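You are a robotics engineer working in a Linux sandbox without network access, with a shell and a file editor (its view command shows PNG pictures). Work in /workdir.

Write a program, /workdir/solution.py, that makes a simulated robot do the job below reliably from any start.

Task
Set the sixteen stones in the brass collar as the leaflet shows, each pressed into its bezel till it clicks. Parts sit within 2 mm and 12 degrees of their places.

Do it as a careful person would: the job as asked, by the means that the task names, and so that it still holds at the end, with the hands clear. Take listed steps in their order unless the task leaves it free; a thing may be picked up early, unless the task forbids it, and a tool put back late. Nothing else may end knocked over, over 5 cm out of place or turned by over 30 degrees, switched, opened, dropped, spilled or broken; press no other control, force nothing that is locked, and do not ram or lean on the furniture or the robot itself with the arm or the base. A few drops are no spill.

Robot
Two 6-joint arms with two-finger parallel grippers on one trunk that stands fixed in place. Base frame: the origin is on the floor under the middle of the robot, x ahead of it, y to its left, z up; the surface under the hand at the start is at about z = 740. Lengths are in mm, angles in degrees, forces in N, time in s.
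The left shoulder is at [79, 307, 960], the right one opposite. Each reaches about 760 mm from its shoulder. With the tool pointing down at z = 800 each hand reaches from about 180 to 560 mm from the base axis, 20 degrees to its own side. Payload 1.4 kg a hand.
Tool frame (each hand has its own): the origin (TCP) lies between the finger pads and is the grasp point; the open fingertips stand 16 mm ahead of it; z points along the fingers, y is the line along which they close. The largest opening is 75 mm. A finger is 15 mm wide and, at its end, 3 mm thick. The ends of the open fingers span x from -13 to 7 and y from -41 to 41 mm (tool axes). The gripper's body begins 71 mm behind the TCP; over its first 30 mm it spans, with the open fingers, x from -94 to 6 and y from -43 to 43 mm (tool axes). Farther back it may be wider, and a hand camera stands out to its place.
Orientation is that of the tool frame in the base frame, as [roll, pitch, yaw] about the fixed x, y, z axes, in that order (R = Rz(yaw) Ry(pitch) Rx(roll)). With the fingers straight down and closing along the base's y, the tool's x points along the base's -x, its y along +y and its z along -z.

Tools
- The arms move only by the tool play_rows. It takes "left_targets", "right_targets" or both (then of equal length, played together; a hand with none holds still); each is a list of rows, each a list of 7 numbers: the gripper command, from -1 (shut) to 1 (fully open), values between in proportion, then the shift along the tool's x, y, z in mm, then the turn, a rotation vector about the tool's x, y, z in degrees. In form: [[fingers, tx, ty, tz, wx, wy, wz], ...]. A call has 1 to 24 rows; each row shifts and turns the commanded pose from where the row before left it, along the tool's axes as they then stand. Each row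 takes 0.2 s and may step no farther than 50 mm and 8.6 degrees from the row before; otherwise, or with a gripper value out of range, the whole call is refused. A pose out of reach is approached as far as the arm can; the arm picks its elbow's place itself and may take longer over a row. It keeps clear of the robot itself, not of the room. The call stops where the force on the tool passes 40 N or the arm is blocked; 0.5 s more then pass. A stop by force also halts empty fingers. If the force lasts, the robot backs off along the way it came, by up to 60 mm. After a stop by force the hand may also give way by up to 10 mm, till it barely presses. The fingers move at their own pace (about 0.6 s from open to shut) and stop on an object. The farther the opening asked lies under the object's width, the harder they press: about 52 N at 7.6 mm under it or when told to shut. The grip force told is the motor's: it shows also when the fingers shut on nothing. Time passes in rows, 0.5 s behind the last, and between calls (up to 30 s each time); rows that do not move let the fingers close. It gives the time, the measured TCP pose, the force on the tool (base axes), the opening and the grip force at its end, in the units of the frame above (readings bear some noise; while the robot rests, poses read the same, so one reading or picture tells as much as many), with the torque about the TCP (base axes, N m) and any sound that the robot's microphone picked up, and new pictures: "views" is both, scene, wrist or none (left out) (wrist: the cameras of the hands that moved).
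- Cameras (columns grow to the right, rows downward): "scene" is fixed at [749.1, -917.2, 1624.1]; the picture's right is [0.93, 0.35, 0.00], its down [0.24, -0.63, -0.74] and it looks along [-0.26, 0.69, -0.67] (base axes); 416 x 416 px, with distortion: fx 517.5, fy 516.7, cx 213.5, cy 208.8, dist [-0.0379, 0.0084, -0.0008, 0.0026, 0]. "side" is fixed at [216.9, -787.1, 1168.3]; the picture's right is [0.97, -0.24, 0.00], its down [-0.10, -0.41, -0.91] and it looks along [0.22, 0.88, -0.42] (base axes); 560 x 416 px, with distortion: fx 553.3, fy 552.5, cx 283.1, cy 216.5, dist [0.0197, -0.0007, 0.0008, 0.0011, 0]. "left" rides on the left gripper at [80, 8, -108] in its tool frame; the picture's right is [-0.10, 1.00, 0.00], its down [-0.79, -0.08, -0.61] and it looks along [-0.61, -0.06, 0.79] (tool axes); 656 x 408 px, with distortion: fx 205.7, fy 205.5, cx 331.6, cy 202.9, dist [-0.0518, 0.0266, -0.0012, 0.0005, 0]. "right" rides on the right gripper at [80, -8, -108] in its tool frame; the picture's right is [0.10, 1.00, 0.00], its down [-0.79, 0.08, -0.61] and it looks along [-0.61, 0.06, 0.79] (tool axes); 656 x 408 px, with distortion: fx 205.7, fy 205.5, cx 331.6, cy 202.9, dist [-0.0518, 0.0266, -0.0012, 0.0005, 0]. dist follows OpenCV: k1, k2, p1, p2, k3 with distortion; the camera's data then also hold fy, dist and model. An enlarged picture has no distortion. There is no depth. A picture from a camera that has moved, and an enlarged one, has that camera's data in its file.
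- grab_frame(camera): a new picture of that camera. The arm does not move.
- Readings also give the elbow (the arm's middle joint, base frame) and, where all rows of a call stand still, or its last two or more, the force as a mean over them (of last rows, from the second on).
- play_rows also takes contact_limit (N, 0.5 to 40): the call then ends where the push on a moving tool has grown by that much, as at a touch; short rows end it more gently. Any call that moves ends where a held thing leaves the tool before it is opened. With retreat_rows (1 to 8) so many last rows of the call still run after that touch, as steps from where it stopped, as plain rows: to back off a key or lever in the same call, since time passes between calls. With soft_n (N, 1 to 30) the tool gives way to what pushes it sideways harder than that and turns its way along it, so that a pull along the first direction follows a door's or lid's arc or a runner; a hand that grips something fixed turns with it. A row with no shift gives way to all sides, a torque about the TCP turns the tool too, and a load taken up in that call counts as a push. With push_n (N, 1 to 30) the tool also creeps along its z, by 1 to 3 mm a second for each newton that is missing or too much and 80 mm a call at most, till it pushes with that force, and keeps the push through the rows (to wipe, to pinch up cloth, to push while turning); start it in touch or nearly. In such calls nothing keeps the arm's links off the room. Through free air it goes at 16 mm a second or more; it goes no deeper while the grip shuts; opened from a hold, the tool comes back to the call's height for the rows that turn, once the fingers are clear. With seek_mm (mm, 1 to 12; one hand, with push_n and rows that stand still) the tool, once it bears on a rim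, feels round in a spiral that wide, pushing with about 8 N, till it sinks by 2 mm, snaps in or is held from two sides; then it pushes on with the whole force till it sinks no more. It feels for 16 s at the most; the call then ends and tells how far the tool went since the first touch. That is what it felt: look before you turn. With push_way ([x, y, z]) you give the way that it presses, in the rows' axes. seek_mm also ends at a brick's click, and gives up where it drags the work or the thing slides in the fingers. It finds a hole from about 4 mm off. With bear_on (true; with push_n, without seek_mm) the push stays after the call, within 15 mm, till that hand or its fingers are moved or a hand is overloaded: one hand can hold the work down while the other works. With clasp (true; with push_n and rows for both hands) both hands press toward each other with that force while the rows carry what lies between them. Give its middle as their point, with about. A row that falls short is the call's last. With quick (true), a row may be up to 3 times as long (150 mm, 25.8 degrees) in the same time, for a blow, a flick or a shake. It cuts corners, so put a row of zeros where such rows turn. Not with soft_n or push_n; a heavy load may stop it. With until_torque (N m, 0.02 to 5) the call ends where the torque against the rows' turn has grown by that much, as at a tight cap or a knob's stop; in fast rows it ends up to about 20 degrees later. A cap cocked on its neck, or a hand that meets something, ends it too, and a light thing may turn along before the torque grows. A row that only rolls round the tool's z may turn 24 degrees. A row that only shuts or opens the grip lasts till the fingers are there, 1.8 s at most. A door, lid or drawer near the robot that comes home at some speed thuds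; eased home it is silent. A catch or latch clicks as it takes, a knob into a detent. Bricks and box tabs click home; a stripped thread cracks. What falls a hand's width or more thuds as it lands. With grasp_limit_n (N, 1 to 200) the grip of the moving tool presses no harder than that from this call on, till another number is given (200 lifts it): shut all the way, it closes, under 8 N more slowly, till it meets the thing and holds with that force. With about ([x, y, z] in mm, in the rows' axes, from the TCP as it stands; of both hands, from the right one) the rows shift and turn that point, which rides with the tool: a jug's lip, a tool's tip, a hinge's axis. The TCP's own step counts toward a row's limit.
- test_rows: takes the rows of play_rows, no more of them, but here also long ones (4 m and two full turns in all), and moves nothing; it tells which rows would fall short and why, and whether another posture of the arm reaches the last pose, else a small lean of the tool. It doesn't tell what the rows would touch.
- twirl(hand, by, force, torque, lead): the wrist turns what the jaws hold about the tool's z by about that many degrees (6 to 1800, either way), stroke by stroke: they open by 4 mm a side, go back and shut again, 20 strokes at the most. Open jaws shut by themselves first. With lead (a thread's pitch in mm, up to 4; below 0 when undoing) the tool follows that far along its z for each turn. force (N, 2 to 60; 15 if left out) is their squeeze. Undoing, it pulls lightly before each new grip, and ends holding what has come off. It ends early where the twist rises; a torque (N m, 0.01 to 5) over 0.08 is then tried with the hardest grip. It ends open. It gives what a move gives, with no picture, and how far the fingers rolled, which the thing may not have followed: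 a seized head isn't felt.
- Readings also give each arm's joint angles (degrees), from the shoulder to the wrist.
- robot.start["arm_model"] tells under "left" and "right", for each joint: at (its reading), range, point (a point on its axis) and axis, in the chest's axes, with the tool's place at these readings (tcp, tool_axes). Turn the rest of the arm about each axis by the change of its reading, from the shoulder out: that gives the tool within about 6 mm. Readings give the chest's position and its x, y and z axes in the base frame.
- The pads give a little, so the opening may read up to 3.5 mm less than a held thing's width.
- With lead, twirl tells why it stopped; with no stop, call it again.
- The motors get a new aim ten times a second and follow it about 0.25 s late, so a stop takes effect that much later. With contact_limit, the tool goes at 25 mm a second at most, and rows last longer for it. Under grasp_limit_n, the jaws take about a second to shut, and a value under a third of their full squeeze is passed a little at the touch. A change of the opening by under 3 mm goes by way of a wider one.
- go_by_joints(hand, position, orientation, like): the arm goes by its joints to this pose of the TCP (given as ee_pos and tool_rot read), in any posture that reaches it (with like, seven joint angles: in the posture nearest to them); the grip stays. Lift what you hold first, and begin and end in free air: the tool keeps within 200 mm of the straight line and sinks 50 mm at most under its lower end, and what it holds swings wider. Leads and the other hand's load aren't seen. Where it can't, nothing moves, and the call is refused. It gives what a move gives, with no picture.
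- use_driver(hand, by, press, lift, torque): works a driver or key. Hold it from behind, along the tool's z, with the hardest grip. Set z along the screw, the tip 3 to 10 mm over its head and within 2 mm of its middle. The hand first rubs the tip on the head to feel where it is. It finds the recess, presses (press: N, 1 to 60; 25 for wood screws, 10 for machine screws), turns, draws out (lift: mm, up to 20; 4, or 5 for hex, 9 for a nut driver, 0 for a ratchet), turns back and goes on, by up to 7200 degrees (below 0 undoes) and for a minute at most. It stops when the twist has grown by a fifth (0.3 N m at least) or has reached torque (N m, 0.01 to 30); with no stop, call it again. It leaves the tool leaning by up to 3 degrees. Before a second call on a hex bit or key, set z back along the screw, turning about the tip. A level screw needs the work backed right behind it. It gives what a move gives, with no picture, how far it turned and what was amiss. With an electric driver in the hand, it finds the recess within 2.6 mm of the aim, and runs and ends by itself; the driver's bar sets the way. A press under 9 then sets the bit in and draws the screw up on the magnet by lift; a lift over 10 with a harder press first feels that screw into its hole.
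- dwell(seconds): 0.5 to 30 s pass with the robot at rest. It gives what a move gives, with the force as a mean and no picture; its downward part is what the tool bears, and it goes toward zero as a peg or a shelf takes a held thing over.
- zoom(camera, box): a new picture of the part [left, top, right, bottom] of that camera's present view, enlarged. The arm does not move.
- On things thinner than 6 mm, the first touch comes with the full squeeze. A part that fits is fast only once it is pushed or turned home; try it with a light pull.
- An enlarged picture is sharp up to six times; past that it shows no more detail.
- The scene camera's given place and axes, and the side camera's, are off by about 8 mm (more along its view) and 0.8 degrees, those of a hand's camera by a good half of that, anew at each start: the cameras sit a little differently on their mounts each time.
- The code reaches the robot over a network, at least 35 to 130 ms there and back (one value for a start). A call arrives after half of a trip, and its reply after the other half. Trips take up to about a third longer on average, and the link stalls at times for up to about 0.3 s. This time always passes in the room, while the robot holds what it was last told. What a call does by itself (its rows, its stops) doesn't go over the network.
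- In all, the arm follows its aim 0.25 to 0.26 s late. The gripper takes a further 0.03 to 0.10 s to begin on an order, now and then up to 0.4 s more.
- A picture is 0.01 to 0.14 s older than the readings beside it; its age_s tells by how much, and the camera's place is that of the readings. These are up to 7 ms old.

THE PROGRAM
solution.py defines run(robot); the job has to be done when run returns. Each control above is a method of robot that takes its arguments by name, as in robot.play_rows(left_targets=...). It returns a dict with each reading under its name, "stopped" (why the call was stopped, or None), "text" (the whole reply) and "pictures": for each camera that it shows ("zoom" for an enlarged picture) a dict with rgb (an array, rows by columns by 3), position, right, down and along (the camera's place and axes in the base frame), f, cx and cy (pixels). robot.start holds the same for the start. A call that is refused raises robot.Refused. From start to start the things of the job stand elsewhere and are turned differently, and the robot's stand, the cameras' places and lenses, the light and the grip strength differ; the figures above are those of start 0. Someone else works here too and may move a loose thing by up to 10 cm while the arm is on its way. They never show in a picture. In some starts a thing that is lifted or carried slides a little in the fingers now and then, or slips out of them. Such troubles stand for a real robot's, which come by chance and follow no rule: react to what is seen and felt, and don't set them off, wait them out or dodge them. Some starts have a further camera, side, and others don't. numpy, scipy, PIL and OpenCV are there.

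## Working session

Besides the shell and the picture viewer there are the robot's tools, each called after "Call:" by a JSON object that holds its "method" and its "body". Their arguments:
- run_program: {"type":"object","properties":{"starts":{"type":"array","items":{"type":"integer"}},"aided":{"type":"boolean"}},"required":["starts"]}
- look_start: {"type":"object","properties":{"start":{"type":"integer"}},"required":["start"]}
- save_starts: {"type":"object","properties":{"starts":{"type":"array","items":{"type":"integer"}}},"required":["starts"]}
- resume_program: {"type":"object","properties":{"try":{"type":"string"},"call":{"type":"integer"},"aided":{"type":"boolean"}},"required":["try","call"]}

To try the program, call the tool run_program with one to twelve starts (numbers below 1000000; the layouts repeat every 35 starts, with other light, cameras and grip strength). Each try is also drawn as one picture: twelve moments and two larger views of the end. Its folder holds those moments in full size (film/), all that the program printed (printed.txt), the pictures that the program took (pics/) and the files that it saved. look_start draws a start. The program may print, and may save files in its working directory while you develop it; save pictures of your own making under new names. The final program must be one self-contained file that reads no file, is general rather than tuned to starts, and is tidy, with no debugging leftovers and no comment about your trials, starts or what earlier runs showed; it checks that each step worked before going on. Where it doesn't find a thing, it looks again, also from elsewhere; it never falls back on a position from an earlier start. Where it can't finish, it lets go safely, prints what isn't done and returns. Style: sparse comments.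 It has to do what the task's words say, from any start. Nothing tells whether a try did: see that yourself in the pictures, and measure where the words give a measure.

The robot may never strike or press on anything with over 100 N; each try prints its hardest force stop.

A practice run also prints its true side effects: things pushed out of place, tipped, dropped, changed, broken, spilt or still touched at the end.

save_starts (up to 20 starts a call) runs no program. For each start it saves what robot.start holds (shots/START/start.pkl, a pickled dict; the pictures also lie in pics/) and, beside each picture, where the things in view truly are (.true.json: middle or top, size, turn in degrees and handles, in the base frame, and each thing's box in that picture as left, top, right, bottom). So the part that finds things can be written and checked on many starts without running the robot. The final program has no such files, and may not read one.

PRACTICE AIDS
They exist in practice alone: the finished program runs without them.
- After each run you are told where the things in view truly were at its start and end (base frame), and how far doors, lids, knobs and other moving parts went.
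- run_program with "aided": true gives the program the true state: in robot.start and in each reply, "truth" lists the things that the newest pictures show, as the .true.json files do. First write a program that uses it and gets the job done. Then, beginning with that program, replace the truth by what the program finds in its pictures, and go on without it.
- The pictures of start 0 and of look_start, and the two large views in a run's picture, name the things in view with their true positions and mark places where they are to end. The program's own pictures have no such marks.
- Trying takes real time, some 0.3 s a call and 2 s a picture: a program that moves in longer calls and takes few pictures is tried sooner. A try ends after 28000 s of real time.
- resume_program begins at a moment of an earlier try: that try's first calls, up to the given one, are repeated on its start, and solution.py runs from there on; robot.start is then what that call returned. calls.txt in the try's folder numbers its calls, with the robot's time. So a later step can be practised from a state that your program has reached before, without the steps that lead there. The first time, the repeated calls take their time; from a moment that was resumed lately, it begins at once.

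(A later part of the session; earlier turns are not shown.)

Call:
{"method": "run_program", "body": {"starts": [222,223,224,225,226,227,228,229,230,232,233,234], "aided": false}}

```text
start 222: the program ran to its end; ended at 1462 s after 963 calls; force stops 0; side effects: none; picture: runs/049_start222/film.png
truly, at the start (base frame, mm): small round red stone middle [315.0, 224.0, 746.0], turned 136.0 degrees; square blue stone middle [383.0, -35.0, 746.0], turned 170.0 degrees; small round white stone middle [323.0, 158.0, 746.0], turned -51.0 degrees; large round red stone middle [635.0, -114.0, 758.0], turned -15.0 degrees; small round white stone middle [618.0, 265.0, 758.0], turned -24.0 degrees; square blue stone middle [495.0, -179.0, 758.0], turned -108.0 degrees; small round red stone middle [409.0, 128.0, 746.0], turned 28.0 degrees; small round teal stone middle [467.0, 198.0, 758.0], turned 107.0 degrees; oval orange stone middle [471.0, 344.0, 758.0], turned 117.0 degrees; large round teal stone middle [558.0, -224.0, 758.0], turned 28.0 degrees; oval blue stone middle [453.0, -297.0, 746.0], turned 177.0 degrees; teardrop teal stone middle [585.0, 333.0, 758.0], turned -132.0 degrees; oval blue stone middle [310.0, -107.0, 746.0], turned 152.0 degrees; large round teal stone middle [333.0, 23.0, 746.0], turned -83.0 degrees; oval orange stone middle [371.0, 88.0, 746.0], turned 104.0 degrees; small round teal stone middle [424.0, 80.0, 758.0], turned 127.0 degrees
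truly, at the end (base frame, mm): small round red stone middle [569.0, 131.0, 760.0], turned 125.0 degrees; square blue stone middle [538.0, 116.0, 760.0], turned 180.0 degrees; small round white stone middle [516.0, 89.0, 760.0], turned -30.0 degrees; large round red stone middle [508.0, 55.0, 760.0], turned -17.0 degrees; small round white stone middle [516.0, 21.0, 760.0], turned -9.0 degrees; square blue stone middle [538.0, -5.0, 760.0], turned -92.0 degrees; small round red stone middle [569.0, -20.0, 760.0], turned 74.0 degrees; small round teal stone middle [551.0, 161.0, 760.0], turned 82.0 degrees; oval orange stone middle [520.0, -35.0, 760.0], turned 90.0 degrees; large round teal stone middle [495.0, -10.0, 760.0], turned 59.0 degrees; oval blue stone middle [480.0, 21.0, 760.0], turned -93.0 degrees; teardrop teal stone middle [470.0, 55.0, 760.0], turned -90.0 degrees; oval blue stone middle [480.0, 89.0, 760.0], turned -90.0 degrees; large round teal stone middle [495.0, 120.0, 760.0], turned -82.0 degrees; oval orange stone middle [520.0, 145.0, 760.0], turned 88.0 degrees; small round teal stone middle [551.0, -50.0, 760.0], turned 116.0 degrees
All sixteen stones have clicked into their bezels.

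start 223: the program ran to its end; ended at 1755 s after 1099 calls; force stops 0; side effects: none; picture: runs/049_start223/film.png
truly, at the start (base frame, mm): small round red stone middle [401.0, 115.0, 746.0], turned 93.0 degrees; square blue stone middle [396.0, 55.0, 746.0], turned 90.0 degrees; small round white stone middle [500.0, 362.0, 746.0], turned 178.0 degrees; large round red stone middle [351.0, 82.0, 746.0], turned -48.0 degrees; small round white stone middle [588.0, 313.0, 746.0], turned 13.0 degrees; square blue stone middle [642.0, -193.0, 758.0], turned -104.0 degrees; small round red stone middle [292.0, 212.0, 746.0], turned 26.0 degrees; small round teal stone middle [388.0, 294.0, 746.0], turned 99.0 degrees; oval orange stone middle [592.0, 165.0, 758.0], turned -113.0 degrees; large round teal stone middle [421.0, -61.0, 758.0], turned -134.0 degrees; oval blue stone middle [373.0, -255.0, 746.0], turned 57.0 degrees; teardrop teal stone middle [634.0, 277.0, 758.0], turned 133.0 degrees; oval blue stone middle [582.0, -242.0, 758.0], turned -68.0 degrees; large round teal stone middle [430.0, 274.0, 758.0], turned 77.0 degrees; oval orange stone middle [599.0, -178.0, 758.0], turned 7.0 degrees; small round teal stone middle [389.0, -272.0, 747.0], turned -98.0 degrees
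truly, at the end (base frame, mm): small round red stone middle [569.0, 81.0, 760.0], turned 39.0 degrees; square blue stone middle [538.0, -55.0, 760.0], turned -90.0 degrees; small round white stone middle [516.0, 39.0, 760.0], turned 149.0 degrees; large round red stone middle [508.0, 5.0, 760.0], turned -4.0 degrees; small round white stone middle [516.0, -29.0, 760.0], turned -104.0 degrees; square blue stone middle [538.0, 66.0, 760.0], turned -91.0 degrees; small round red stone middle [569.0, -70.0, 760.0], turned 8.0 degrees; small round teal stone middle [551.0, 111.0, 760.0], turned 56.0 degrees; oval orange stone middle [520.0, 95.0, 760.0], turned -92.0 degrees; large round teal stone middle [495.0, 70.0, 760.0], turned -113.0 degrees; oval blue stone middle [480.0, -29.0, 760.0], turned 91.0 degrees; teardrop teal stone middle [470.0, 5.0, 760.0], turned -91.0 degrees; oval blue stone middle [480.0, 39.0, 760.0], turned -90.0 degrees; large round teal stone middle [495.0, -60.0, 760.0], turned 75.0 degrees; oval orange stone middle [520.0, -85.0, 760.0], turned 87.0 degrees; small round teal stone middle [551.0, -100.0, 760.0], turned -39.0 degrees
All sixteen stones have clicked into their bezels.

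start 224: the program ran to its end; ended at 1503 s after 936 calls; force stops 0; side effects: none; picture: runs/049_start224/film.png
truly, at the start (base frame, mm): small round red stone middle [427.0, 39.0, 758.0], turned 153.0 degrees; square blue stone middle [584.0, -309.0, 746.0], turned 45.0 degrees; small round white stone middle [472.0, 363.0, 746.0], turned 124.0 degrees; large round red stone middle [575.0, -113.0, 758.0], turned -151.0 degrees; small round white stone middle [400.0, -15.0, 746.0], turned -139.0 degrees; square blue stone middle [422.0, -172.0, 758.0], turned 115.0 degrees; small round red stone middle [564.0, 309.0, 758.0], turned -33.0 degrees; small round teal stone middle [644.0, 387.0, 746.0], turned 42.0 degrees; oval orange stone middle [602.0, 337.0, 758.0], turned -55.0 degrees; large round teal stone middle [624.0, -130.0, 758.0], turned 107.0 degrees; oval blue stone middle [372.0, -190.0, 746.0], turned 17.0 degrees; teardrop teal stone middle [452.0, 281.0, 758.0], turned 112.0 degrees; oval blue stone middle [426.0, -249.0, 746.0], turned 81.0 degrees; large round teal stone middle [401.0, 153.0, 746.0], turned 88.0 degrees; oval orange stone middle [581.0, -231.0, 758.0], turned 103.0 degrees; small round teal stone middle [519.0, -268.0, 746.0], turned 108.0 degrees
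truly, at the end (base frame, mm): small round red stone middle [569.0, -20.0, 760.0], turned 138.0 degrees; square blue stone middle [538.0, -6.0, 760.0], turned 90.0 degrees; small round white stone middle [516.0, 21.0, 760.0], turned 70.0 degrees; large round red stone middle [508.0, 55.0, 760.0], turned -153.0 degrees; small round white stone middle [516.0, 89.0, 760.0], turned -159.0 degrees; square blue stone middle [538.0, 116.0, 760.0], turned 89.0 degrees; small round red stone middle [569.0, 130.0, 760.0], turned -91.0 degrees; small round teal stone middle [551.0, 161.0, 760.0], turned -17.0 degrees; oval orange stone middle [520.0, -35.0, 760.0], turned -89.0 degrees; large round teal stone middle [495.0, -10.0, 760.0], turned 138.0 degrees; oval blue stone middle [480.0, 89.0, 760.0], turned 91.0 degrees; teardrop teal stone middle [470.0, 55.0, 760.0], turned -91.0 degrees; oval blue stone middle [480.0, 21.0, 760.0], turned 88.0 degrees; large round teal stone middle [495.0, 120.0, 760.0], turned 58.0 degrees; oval orange stone middle [520.0, 145.0, 760.0], turned 92.0 degrees; small round teal stone middle [551.0, -51.0, 760.0], turned 154.0 degrees
All sixteen stones have clicked into their bezels.

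start 225: the program ran to its end; ended at 1622 s after 1014 calls; force stops 0; side effects: none; picture: runs/049_start225/film.png
truly, at the start (base frame, mm): small round red stone middle [380.0, -9.0, 746.0], turned -93.0 degrees; square blue stone middle [393.0, -185.0, 746.0], turned -78.0 degrees; small round white stone middle [401.0, 344.0, 746.0], turned 116.0 degrees; large round red stone middle [494.0, -207.0, 758.0], turned -28.0 degrees; small round white stone middle [408.0, 273.0, 746.0], turned -92.0 degrees; square blue stone middle [625.0, -195.0, 758.0], turned -33.0 degrees; small round red stone middle [370.0, 149.0, 746.0], turned -101.0 degrees; small round teal stone middle [296.0, 312.0, 746.0], turned 138.0 degrees; oval orange stone middle [278.0, 361.0, 746.0], turned 139.0 degrees; large round teal stone middle [427.0, 100.0, 758.0], turned 129.0 degrees; oval blue stone middle [502.0, -273.0, 746.0], turned 154.0 degrees; teardrop teal stone middle [357.0, 386.0, 746.0], turned -82.0 degrees; oval blue stone middle [603.0, -95.0, 758.0], turned -172.0 degrees; large round teal stone middle [538.0, 235.0, 758.0], turned -161.0 degrees; oval orange stone middle [616.0, -135.0, 758.0], turned 122.0 degrees; small round teal stone middle [564.0, -179.0, 758.0], turned -149.0 degrees
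truly, at the end (base frame, mm): small round red stone middle [569.0, 130.0, 760.0], turned -105.0 degrees; square blue stone middle [538.0, -6.0, 760.0], turned -180.0 degrees; small round white stone middle [516.0, 89.0, 760.0], turned 68.0 degrees; large round red stone middle [508.0, 55.0, 760.0], turned -42.0 degrees; small round white stone middle [516.0, 21.0, 760.0], turned -67.0 degrees; square blue stone middle [538.0, 116.0, 760.0], turned 0.0 degrees; small round red stone middle [569.0, -20.0, 760.0], turned -109.0 degrees; small round teal stone middle [551.0, 161.0, 760.0], turned 171.0 degrees; oval orange stone middle [520.0, 145.0, 760.0], turned 90.0 degrees; large round teal stone middle [495.0, -10.0, 760.0], turned 98.0 degrees; oval blue stone middle [480.0, 89.0, 760.0], turned 90.0 degrees; teardrop teal stone middle [470.0, 55.0, 760.0], turned -91.0 degrees; oval blue stone middle [480.0, 21.0, 760.0], turned -90.0 degrees; large round teal stone middle [495.0, 120.0, 760.0], turned -174.0 degrees; oval orange stone middle [520.0, -35.0, 760.0], turned 88.0 degrees; small round teal stone middle [551.0, -50.0, 760.0], turned -118.0 degrees
All sixteen stones have clicked into their bezels.

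start 226: the program ran to its end; ended at 1646 s after 966 calls; force stops 0; side effects: none; picture: runs/049_start226/film.png
truly, at the start (base frame, mm): small round red stone middle [479.0, 78.0, 758.0], turned -54.0 degrees; square blue stone middle [636.0, -303.0, 758.0], turned 9.0 degrees; small round white stone middle [660.0, 283.0, 746.0], turned -91.0 degrees; large round red stone middle [434.0, -62.0, 746.0], turned -98.0 degrees; small round white stone middle [577.0, 160.0, 758.0], turned 135.0 degrees; square blue stone middle [456.0, -349.0, 746.0], turned 45.0 degrees; small round red stone middle [471.0, 221.0, 758.0], turned -15.0 degrees; small round teal stone middle [416.0, 106.0, 746.0], turned 109.0 degrees; oval orange stone middle [511.0, 261.0, 746.0], turned -88.0 degrees; large round teal stone middle [495.0, -301.0, 758.0], turned 12.0 degrees; oval blue stone middle [431.0, -122.0, 746.0], turned -106.0 degrees; teardrop teal stone middle [569.0, 231.0, 758.0], turned -148.0 degrees; oval blue stone middle [482.0, -235.0, 758.0], turned 21.0 degrees; large round teal stone middle [436.0, 283.0, 746.0], turned -149.0 degrees; oval orange stone middle [635.0, -354.0, 746.0], turned -151.0 degrees; small round teal stone middle [480.0, 39.0, 758.0], turned 123.0 degrees
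truly, at the end (base frame, mm): small round red stone middle [619.0, 30.0, 760.0], turned -67.0 degrees; square blue stone middle [588.0, -106.0, 760.0], turned 89.0 degrees; small round white stone middle [566.0, -11.0, 760.0], turned -103.0 degrees; large round red stone middle [558.0, -45.0, 760.0], turned -111.0 degrees; small round white stone middle [566.0, -79.0, 760.0], turned -37.0 degrees; square blue stone middle [588.0, 16.0, 760.0], turned 180.0 degrees; small round red stone middle [619.0, -120.0, 760.0], turned -78.0 degrees; small round teal stone middle [601.0, 61.0, 760.0], turned 97.0 degrees; oval orange stone middle [570.0, 45.0, 760.0], turned -92.0 degrees; large round teal stone middle [545.0, -110.0, 760.0], turned 38.0 degrees; oval blue stone middle [530.0, -11.0, 760.0], turned -90.0 degrees; teardrop teal stone middle [520.0, -45.0, 760.0], turned -89.0 degrees; oval blue stone middle [530.0, -79.0, 760.0], turned -90.0 degrees; large round teal stone middle [545.0, 20.0, 760.0], turned -177.0 degrees; oval orange stone middle [570.0, -135.0, 760.0], turned -91.0 degrees; small round teal stone middle [601.0, -151.0, 760.0], turned 56.0 degrees
All sixteen stones have clicked into their bezels.

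start 227: the program ran to its end; ended at 1592 s after 987 calls; force stops 0; side effects: none; picture: runs/049_start227/film.png
truly, at the start (base frame, mm): small round red stone middle [499.0, 522.0, 746.0], turned -67.0 degrees; square blue stone middle [560.0, -174.0, 746.0], turned -63.0 degrees; small round white stone middle [324.0, 187.0, 746.0], turned -96.0 degrees; large round red stone middle [385.0, -77.0, 746.0], turned -13.0 degrees; small round white stone middle [599.0, 422.0, 758.0], turned -15.0 degrees; square blue stone middle [653.0, -48.0, 758.0], turned -110.0 degrees; small round red stone middle [484.0, 441.0, 758.0], turned 1.0 degrees; small round teal stone middle [423.0, 440.0, 758.0], turned -154.0 degrees; oval orange stone middle [394.0, 378.0, 746.0], turned -177.0 degrees; large round teal stone middle [371.0, 221.0, 746.0], turned 96.0 degrees; oval blue stone middle [580.0, -79.0, 758.0], turned 37.0 degrees; teardrop teal stone middle [615.0, 360.0, 758.0], turned -132.0 degrees; oval blue stone middle [429.0, -201.0, 746.0], turned 94.0 degrees; large round teal stone middle [526.0, 349.0, 758.0], turned 116.0 degrees; oval orange stone middle [501.0, -133.0, 758.0], turned -133.0 degrees; small round teal stone middle [371.0, 114.0, 746.0], turned 65.0 degrees
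truly, at the end (base frame, mm): small round red stone middle [569.0, 231.0, 760.0], turned -166.0 degrees; square blue stone middle [538.0, 95.0, 760.0], turned 89.0 degrees; small round white stone middle [516.0, 189.0, 760.0], turned -71.0 degrees; large round red stone middle [508.0, 155.0, 760.0], turned 104.0 degrees; small round white stone middle [516.0, 122.0, 760.0], turned -18.0 degrees; square blue stone middle [538.0, 216.0, 760.0], turned -92.0 degrees; small round red stone middle [569.0, 80.0, 760.0], turned -71.0 degrees; small round teal stone middle [551.0, 50.0, 760.0], turned -164.0 degrees; oval orange stone middle [520.0, 245.0, 760.0], turned -91.0 degrees; large round teal stone middle [495.0, 90.0, 760.0], turned 157.0 degrees; oval blue stone middle [480.0, 121.0, 760.0], turned 90.0 degrees; teardrop teal stone middle [470.0, 155.0, 760.0], turned -92.0 degrees; oval blue stone middle [479.0, 190.0, 760.0], turned 87.0 degrees; large round teal stone middle [495.0, 221.0, 760.0], turned 101.0 degrees; oval orange stone middle [520.0, 66.0, 760.0], turned -89.0 degrees; small round teal stone middle [551.0, 261.0, 760.0], turned 64.0 degrees
All sixteen stones have clicked into their bezels.

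start 228: the program ran to its end; ended at 1537 s after 1083 calls; force stops 0; side effects: none; picture: runs/049_start228/film.png
truly, at the start (base frame, mm): small round red stone middle [370.0, 262.0, 746.0], turned 162.0 degrees; square blue stone middle [471.0, -90.0, 758.0], turned 25.0 degrees; small round white stone middle [640.0, 193.0, 758.0], turned -104.0 degrees; large round red stone middle [549.0, -182.0, 758.0], turned 1.0 degrees; small round white stone middle [406.0, 211.0, 746.0], turned 38.0 degrees; square blue stone middle [360.0, 172.0, 746.0], turned -76.0 degrees; small round red stone middle [408.0, 305.0, 746.0], turned -177.0 degrees; small round teal stone middle [494.0, 246.0, 758.0], turned -112.0 degrees; oval orange stone middle [637.0, 314.0, 758.0], turned 49.0 degrees; large round teal stone middle [377.0, -242.0, 746.0], turned -71.0 degrees; oval blue stone middle [636.0, -193.0, 758.0], turned 100.0 degrees; teardrop teal stone middle [571.0, 301.0, 758.0], turned -23.0 degrees; oval blue stone middle [404.0, -136.0, 746.0], turned -164.0 degrees; large round teal stone middle [511.0, 207.0, 758.0], turned -109.0 degrees; oval orange stone middle [348.0, 38.0, 746.0], turned 83.0 degrees; small round teal stone middle [593.0, -281.0, 746.0], turned -118.0 degrees
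truly, at the end (base frame, mm): small round red stone middle [569.0, 130.0, 760.0], turned 116.0 degrees; square blue stone middle [538.0, -6.0, 760.0], turned 90.0 degrees; small round white stone middle [516.0, 21.0, 760.0], turned -173.0 degrees; large round red stone middle [508.0, 55.0, 760.0], turned -11.0 degrees; small round white stone middle [516.0, 89.0, 760.0], turned 23.0 degrees; square blue stone middle [538.0, 116.0, 760.0], turned -90.0 degrees; small round red stone middle [569.0, -20.0, 760.0], turned 78.0 degrees; small round teal stone middle [551.0, 161.0, 760.0], turned -142.0 degrees; oval orange stone middle [520.0, -35.0, 760.0], turned 88.0 degrees; large round teal stone middle [495.0, -10.0, 760.0], turned -42.0 degrees; oval blue stone middle [480.0, 21.0, 760.0], turned 91.0 degrees; teardrop teal stone middle [470.0, 55.0, 760.0], turned -90.0 degrees; oval blue stone middle [480.0, 89.0, 760.0], turned -90.0 degrees; large round teal stone middle [495.0, 120.0, 760.0], turned -124.0 degrees; oval orange stone middle [520.0, 145.0, 760.0], turned 92.0 degrees; small round teal stone middle [551.0, -51.0, 760.0], turned -72.0 degrees
Trying again with the oval blue stone: the fingers do not get round it.
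Trying again with the small white stone: it lies otherwise.
All sixteen stones have clicked into their bezels.

start 229: the program ran to its end; ended at 1442 s after 940 calls; force stops 0; side effects: none; picture: runs/049_start229/film.png
truly, at the start (base frame, mm): small round red stone middle [437.0, 306.0, 758.0], turned -114.0 degrees; square blue stone middle [456.0, -230.0, 758.0], turned -14.0 degrees; small round white stone middle [615.0, 203.0, 758.0], turned -63.0 degrees; large round red stone middle [583.0, -255.0, 746.0], turned 148.0 degrees; small round white stone middle [562.0, 203.0, 758.0], turned 150.0 degrees; square blue stone middle [499.0, -176.0, 758.0], turned -63.0 degrees; small round red stone middle [356.0, 310.0, 746.0], turned 161.0 degrees; small round teal stone middle [623.0, 295.0, 758.0], turned 13.0 degrees; oval orange stone middle [640.0, 364.0, 746.0], turned 54.0 degrees; large round teal stone middle [609.0, -109.0, 758.0], turned 171.0 degrees; oval blue stone middle [425.0, -9.0, 758.0], turned -76.0 degrees; teardrop teal stone middle [571.0, 434.0, 746.0], turned -79.0 degrees; oval blue stone middle [642.0, -168.0, 758.0], turned 29.0 degrees; large round teal stone middle [406.0, 238.0, 746.0], turned -4.0 degrees; oval orange stone middle [391.0, 131.0, 746.0], turned -128.0 degrees; small round teal stone middle [385.0, 83.0, 747.0], turned -93.0 degrees
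truly, at the end (base frame, mm): small round red stone middle [569.0, 131.0, 760.0], turned -171.0 degrees; square blue stone middle [538.0, 116.0, 760.0], turned 1.0 degrees; small round white stone middle [516.0, 22.0, 760.0], turned -44.0 degrees; large round red stone middle [508.0, 55.0, 760.0], turned -136.0 degrees; small round white stone middle [516.0, 89.0, 760.0], turned 135.0 degrees; square blue stone middle [538.0, -5.0, 760.0], turned 1.0 degrees; small round red stone middle [569.0, -20.0, 760.0], turned 90.0 degrees; small round teal stone middle [551.0, 161.0, 760.0], turned -63.0 degrees; oval orange stone middle [520.0, -35.0, 760.0], turned 90.0 degrees; large round teal stone middle [495.0, -10.0, 760.0], turned -169.0 degrees; oval blue stone middle [479.0, 90.0, 760.0], turned -92.0 degrees; teardrop teal stone middle [470.0, 55.0, 760.0], turned -88.0 degrees; oval blue stone middle [480.0, 21.0, 760.0], turned 87.0 degrees; large round teal stone middle [495.0, 120.0, 760.0], turned -37.0 degrees; oval orange stone middle [520.0, 145.0, 760.0], turned -88.0 degrees; small round teal stone middle [551.0, -50.0, 760.0], turned 122.0 degrees
Trying again with the small teal stone: it lies otherwise.
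All sixteen stones have clicked into their bezels.

start 230: the program ran to its end; ended at 1887 s after 1242 calls; force stops 0; side effects: none; picture: runs/049_start230/film.png
truly, at the start (base frame, mm): small round red stone middle [559.0, 314.0, 746.0], turned 58.0 degrees; square blue stone middle [707.0, -250.0, 758.0], turned 84.0 degrees; small round white stone middle [394.0, 139.0, 746.0], turned -135.0 degrees; large round red stone middle [458.0, 105.0, 746.0], turned -3.0 degrees; small round white stone middle [460.0, 180.0, 746.0], turned -88.0 degrees; square blue stone middle [388.0, -211.0, 746.0], turned 29.0 degrees; small round red stone middle [529.0, 158.0, 758.0], turned -132.0 degrees; small round teal stone middle [475.0, -117.0, 758.0], turned 77.0 degrees; oval orange stone middle [474.0, 223.0, 758.0], turned -130.0 degrees; large round teal stone middle [436.0, -36.0, 750.0], turned 99.0 degrees; oval blue stone middle [670.0, -291.0, 758.0], turned 156.0 degrees; teardrop teal stone middle [615.0, 215.0, 758.0], turned 114.0 degrees; oval blue stone middle [684.0, -191.0, 758.0], turned 178.0 degrees; large round teal stone middle [415.0, -86.0, 746.0], turned -63.0 degrees; oval orange stone middle [531.0, -369.0, 746.0], turned -96.0 degrees; small round teal stone middle [494.0, -319.0, 758.0], turned 81.0 degrees
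truly, at the end (base frame, mm): small round red stone middle [619.0, -121.0, 760.0], turned -38.0 degrees; square blue stone middle [588.0, -106.0, 760.0], turned 90.0 degrees; small round white stone middle [566.0, -12.0, 760.0], turned -126.0 degrees; large round red stone middle [558.0, -46.0, 760.0], turned -18.0 degrees; small round white stone middle [566.0, -79.0, 760.0], turned -155.0 degrees; square blue stone middle [587.0, 15.0, 760.0], turned 89.0 degrees; small round red stone middle [619.0, 30.0, 760.0], turned 174.0 degrees; small round teal stone middle [601.0, 60.0, 760.0], turned 94.0 degrees; oval orange stone middle [570.0, -135.0, 760.0], turned -89.0 degrees; large round teal stone middle [545.0, -111.0, 760.0], turned 117.0 degrees; oval blue stone middle [529.0, -11.0, 760.0], turned -92.0 degrees; teardrop teal stone middle [520.0, -46.0, 760.0], turned -90.0 degrees; oval blue stone middle [529.0, -80.0, 760.0], turned -90.0 degrees; large round teal stone middle [545.0, 20.0, 760.0], turned -49.0 degrees; oval orange stone middle [570.0, 44.0, 760.0], turned -89.0 degrees; small round teal stone middle [601.0, -151.0, 760.0], turned 127.0 degrees
All sixteen stones have clicked into their bezels.

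start 232: the program ran to its end; ended at 1553 s after 942 calls; force stops 0; side effects: none; picture: runs/049_start232/film.png
truly, at the start (base frame, mm): small round red stone middle [346.0, 120.0, 746.0], turned -12.0 degrees; square blue stone middle [465.0, -130.0, 758.0], turned -150.0 degrees; small round white stone middle [499.0, 399.0, 758.0], turned -63.0 degrees; large round red stone middle [641.0, -69.0, 758.0], turned -47.0 degrees; small round white stone middle [412.0, 514.0, 746.0], turned 37.0 degrees; square blue stone middle [404.0, 56.0, 746.0], turned 33.0 degrees; small round red stone middle [337.0, 224.0, 746.0], turned 41.0 degrees; small round teal stone middle [379.0, 74.0, 746.0], turned 12.0 degrees; oval orange stone middle [627.0, 370.0, 758.0], turned 153.0 degrees; large round teal stone middle [294.0, -85.0, 746.0], turned -42.0 degrees; oval blue stone middle [604.0, 10.0, 758.0], turned 36.0 degrees; teardrop teal stone middle [568.0, 512.0, 746.0], turned 177.0 degrees; oval blue stone middle [449.0, -38.0, 758.0], turned 92.0 degrees; large round teal stone middle [650.0, 323.0, 758.0], turned -169.0 degrees; oval orange stone middle [315.0, 71.0, 746.0], turned 42.0 degrees; small round teal stone middle [620.0, -117.0, 758.0], turned 37.0 degrees
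truly, at the end (base frame, mm): small round red stone middle [569.0, 231.0, 760.0], turned -53.0 degrees; square blue stone middle [538.0, 216.0, 760.0], turned 180.0 degrees; small round white stone middle [516.0, 189.0, 760.0], turned -120.0 degrees; large round red stone middle [508.0, 155.0, 760.0], turned -62.0 degrees; small round white stone middle [516.0, 121.0, 760.0], turned -6.0 degrees; square blue stone middle [538.0, 95.0, 760.0], turned 89.0 degrees; small round red stone middle [569.0, 80.0, 760.0], turned 128.0 degrees; small round teal stone middle [551.0, 261.0, 760.0], turned -35.0 degrees; oval orange stone middle [520.0, 65.0, 760.0], turned 91.0 degrees; large round teal stone middle [495.0, 220.0, 760.0], turned -30.0 degrees; oval blue stone middle [479.0, 121.0, 760.0], turned 89.0 degrees; teardrop teal stone middle [470.0, 155.0, 760.0], turned -90.0 degrees; oval blue stone middle [479.0, 190.0, 760.0], turned 91.0 degrees; large round teal stone middle [495.0, 90.0, 760.0], turned -170.0 degrees; oval orange stone middle [520.0, 245.0, 760.0], turned 90.0 degrees; small round teal stone middle [551.0, 50.0, 760.0], turned 72.0 degrees
All sixteen stones have clicked into their bezels.

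start 233: the program ran to its end; ended at 1478 s after 947 calls; force stops 0; side effects: none; picture: runs/049_start233/film.png
truly, at the start (base frame, mm): small round red stone middle [636.0, 268.0, 758.0], turned 110.0 degrees; square blue stone middle [372.0, -63.0, 746.0], turned -168.0 degrees; small round white stone middle [428.0, 363.0, 746.0], turned -34.0 degrees; large round red stone middle [347.0, -4.0, 746.0], turned -180.0 degrees; small round white stone middle [350.0, 245.0, 746.0], turned -31.0 degrees; square blue stone middle [643.0, -112.0, 758.0], turned -106.0 degrees; small round red stone middle [526.0, 200.0, 758.0], turned -152.0 degrees; small round teal stone middle [571.0, 323.0, 758.0], turned 30.0 degrees; oval orange stone middle [593.0, 257.0, 758.0], turned -28.0 degrees; large round teal stone middle [585.0, -196.0, 758.0], turned -126.0 degrees; oval blue stone middle [407.0, -181.0, 746.0], turned -109.0 degrees; teardrop teal stone middle [353.0, 93.0, 746.0], turned -28.0 degrees; oval blue stone middle [491.0, -251.0, 746.0], turned 82.0 degrees; large round teal stone middle [475.0, 235.0, 758.0], turned 129.0 degrees; oval orange stone middle [427.0, -95.0, 758.0], turned -2.0 degrees; small round teal stone middle [421.0, -232.0, 758.0], turned -62.0 degrees
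truly, at the end (base frame, mm): small round red stone middle [569.0, -20.0, 760.0], turned 69.0 degrees; square blue stone middle [538.0, 116.0, 760.0], turned 180.0 degrees; small round white stone middle [516.0, 21.0, 760.0], turned -88.0 degrees; large round red stone middle [508.0, 55.0, 760.0], turned -136.0 degrees; small round white stone middle [516.0, 89.0, 760.0], turned -32.0 degrees; square blue stone middle [538.0, -6.0, 760.0], turned -90.0 degrees; small round red stone middle [569.0, 130.0, 760.0], turned 154.0 degrees; small round teal stone middle [551.0, 161.0, 760.0], turned -20.0 degrees; oval orange stone middle [520.0, 145.0, 760.0], turned -90.0 degrees; large round teal stone middle [495.0, -10.0, 760.0], turned -113.0 degrees; oval blue stone middle [479.0, 89.0, 760.0], turned -91.0 degrees; teardrop teal stone middle [470.0, 55.0, 760.0], turned -88.0 degrees; oval blue stone middle [480.0, 21.0, 760.0], turned 91.0 degrees; large round teal stone middle [495.0, 120.0, 760.0], turned 111.0 degrees; oval orange stone middle [520.0, -35.0, 760.0], turned -90.0 degrees; small round teal stone middle [551.0, -51.0, 760.0], turned -17.0 degrees
All sixteen stones have clicked into their bezels.

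start 234: the program ran to its end; ended at 1940 s after 1267 calls; force stops 0; side effects: none; picture: runs/049_start234/film.png
truly, at the start (base frame, mm): small round red stone middle [368.0, -87.0, 746.0], turned 24.0 degrees; square blue stone middle [381.0, -129.0, 746.0], turned 58.0 degrees; small round white stone middle [689.0, 93.0, 758.0], turned -113.0 degrees; large round red stone middle [422.0, -368.0, 746.0], turned -94.0 degrees; small round white stone middle [361.0, 93.0, 746.0], turned -32.0 degrees; square blue stone middle [631.0, -318.0, 758.0], turned -159.0 degrees; small round red stone middle [451.0, -72.0, 746.0], turned 126.0 degrees; small round teal stone middle [652.0, 300.0, 746.0], turned 17.0 degrees; oval orange stone middle [457.0, 3.0, 747.0], turned 128.0 degrees; large round teal stone middle [554.0, -354.0, 746.0], turned 60.0 degrees; oval blue stone middle [313.0, -245.0, 746.0], turned 177.0 degrees; teardrop teal stone middle [299.0, 4.0, 746.0], turned -74.0 degrees; oval blue stone middle [442.0, 62.0, 747.0], turned -12.0 degrees; large round teal stone middle [637.0, 182.0, 758.0], turned -179.0 degrees; oval orange stone middle [665.0, -202.0, 758.0], turned 22.0 degrees; small round teal stone middle [670.0, -250.0, 758.0], turned 46.0 degrees
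truly, at the end (base frame, mm): small round red stone middle [619.0, 30.0, 760.0], turned 28.0 degrees; square blue stone middle [588.0, 15.0, 760.0], turned 89.0 degrees; small round white stone middle [566.0, -79.0, 760.0], turned -156.0 degrees; large round red stone middle [558.0, -46.0, 760.0], turned -82.0 degrees; small round white stone middle [566.0, -12.0, 760.0], turned -14.0 degrees; square blue stone middle [588.0, -106.0, 760.0], turned -90.0 degrees; small round red stone middle [619.0, -121.0, 760.0], turned -117.0 degrees; small round teal stone middle [601.0, 60.0, 760.0], turned -26.0 degrees; oval orange stone middle [570.0, -135.0, 760.0], turned -89.0 degrees; large round teal stone middle [546.0, -111.0, 760.0], turned -53.0 degrees; oval blue stone middle [530.0, -11.0, 760.0], turned 92.0 degrees; teardrop teal stone middle [520.0, -46.0, 760.0], turned -92.0 degrees; oval blue stone middle [530.0, -80.0, 760.0], turned 90.0 degrees; large round teal stone middle [545.0, 20.0, 760.0], turned 166.0 degrees; oval orange stone middle [570.0, 44.0, 760.0], turned 89.0 degrees; small round teal stone middle [601.0, -151.0, 760.0], turned 83.0 degrees
Trying again with the oval blue stone: the fingers do not get round it.
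Trying again with the large teal stone: the fingers do not get round it.
All sixteen stones have clicked into their bezels.
```

```bash
cd /workdir; cmp solution.py data/solution_v4.py && echo same as v4
for d in runs/047_* runs/048_* runs/049_*; do cmp -s $d/solution.py solution.py || echo DIFF $d; done
ls -d runs/047_* runs/048_* runs/049_* | wc -l
grep -l "All sixteen stones have clicked" runs/04[789]_*/printed.txt | wc -l
grep -H "Trying again\|Stopped\|Not set" runs/04[789]_*/printed.txt
echo ---; grep -nE "open\(|pickle|truth|#D|log\(|imwrite|imread|os\.|sys\." solution.py | grep -v "np\.log"
echo ---; grep -nE "^(import|from) " solution.py; grep -n "#" solution.py; python -m py_compile solution.py && echo compiles
```

```text
same as v4
36
36
runs/047_start201/printed.txt:Trying again with the small teal stone: it lies otherwise.
runs/047_start214/printed.txt:Trying again with the oval blue stone: it lies otherwise.
runs/047_start219/printed.txt:Trying again with the oval blue stone: it lies otherwise.
runs/048_start216/printed.txt:Trying again with the small white stone: it lies otherwise.
runs/048_start218/printed.txt:Trying again with the large teal stone: it lies otherwise.
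runs/048_start221/printed.txt:Trying again with the small white stone: the fingers do not get round it.
runs/049_start228/printed.txt:Trying again with the oval blue stone: the fingers do not get round it.
runs/049_start228/printed.txt:Trying again with the small white stone: it lies otherwise.
runs/049_start229/printed.txt:Trying again with the small teal stone: it lies otherwise.
runs/049_start234/printed.txt:Trying again with the oval blue stone: the fingers do not get round it.
runs/049_start234/printed.txt:Trying again with the large teal stone: the fingers do not get round it.
---
---
7:import itertools
8:from dataclasses import dataclass
10:import cv2
11:import numpy as np
12:from scipy.optimize import approx_fprime, least_squares
13:from scipy.spatial.transform import Rotation
14:from scipy.special import softmax
17:# ---------------------------------------------------------------- geometry
98:# ---------------------------------------------------------------- the kit
184:# ---------------------------------------------------------------- the robot's build
189:# depth behind the tip, width and thickness of a finger
233:# ---------------------------------------------------------------- pictures
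407:# ---------------------------------------------------------------- stones in pictures
677:# ---------------------------------------------------------------- an arm
679:# joint offsets, shift and turn of the collar, shift and turn of the camera on its mount
682:# degrees that the joints give way for a newton pressed down, by the lever in millimetres
700:    # -- what the readings mean
774:    # -- moving
877:    # -- seeing
913:# ---------------------------------------------------------------- getting one's bearings
1025:# ---------------------------------------------------------------- choosing grasps
1233:# ---------------------------------------------------------------- the job
1296:    # -- finding stones
1396:    # -- handling them
1557:    # -- the order of things
compiles
```

View /workdir/runs/049_start234/film.png

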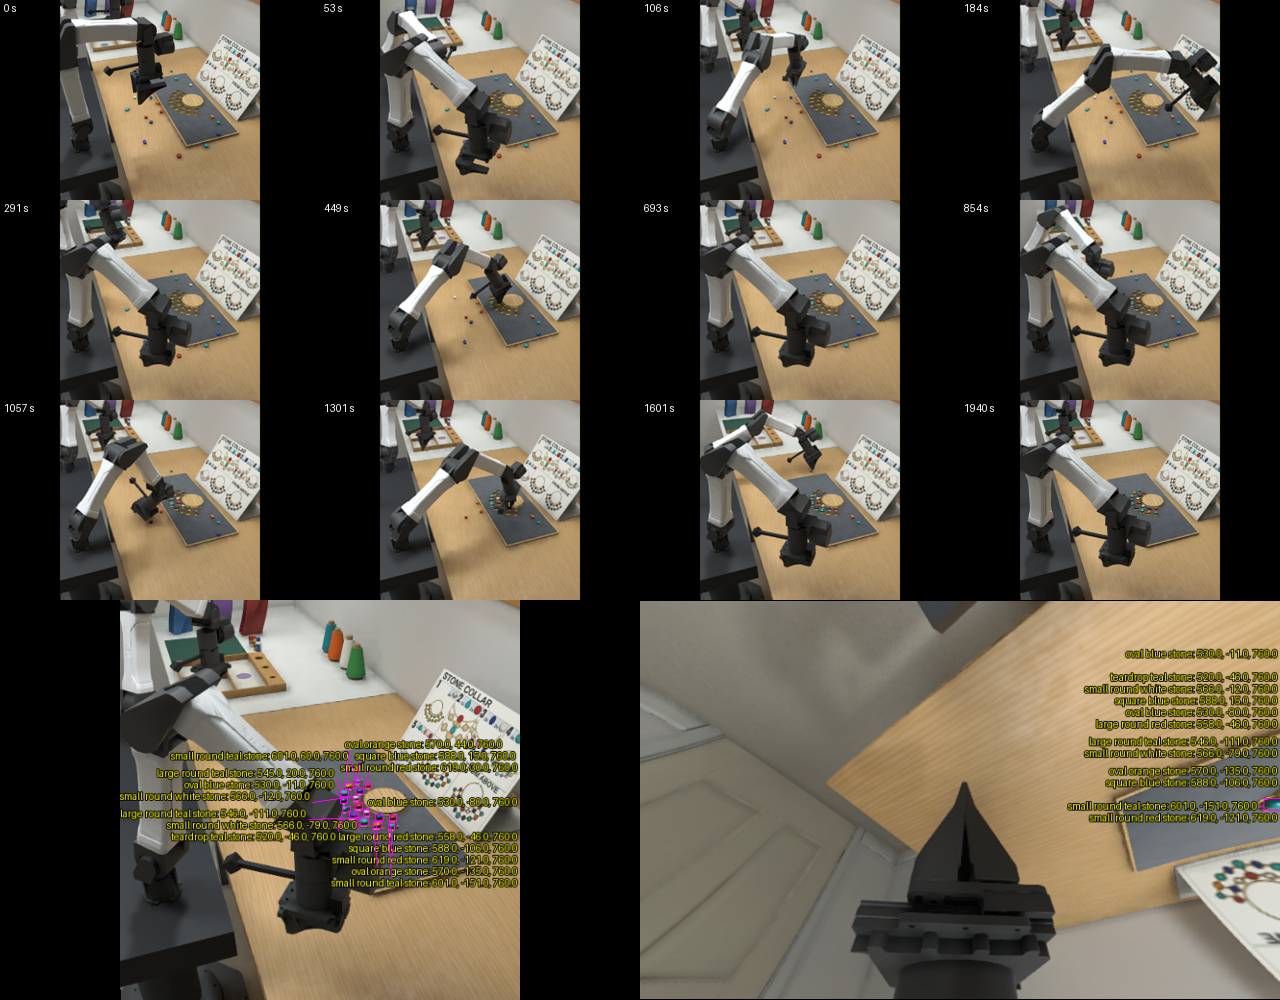

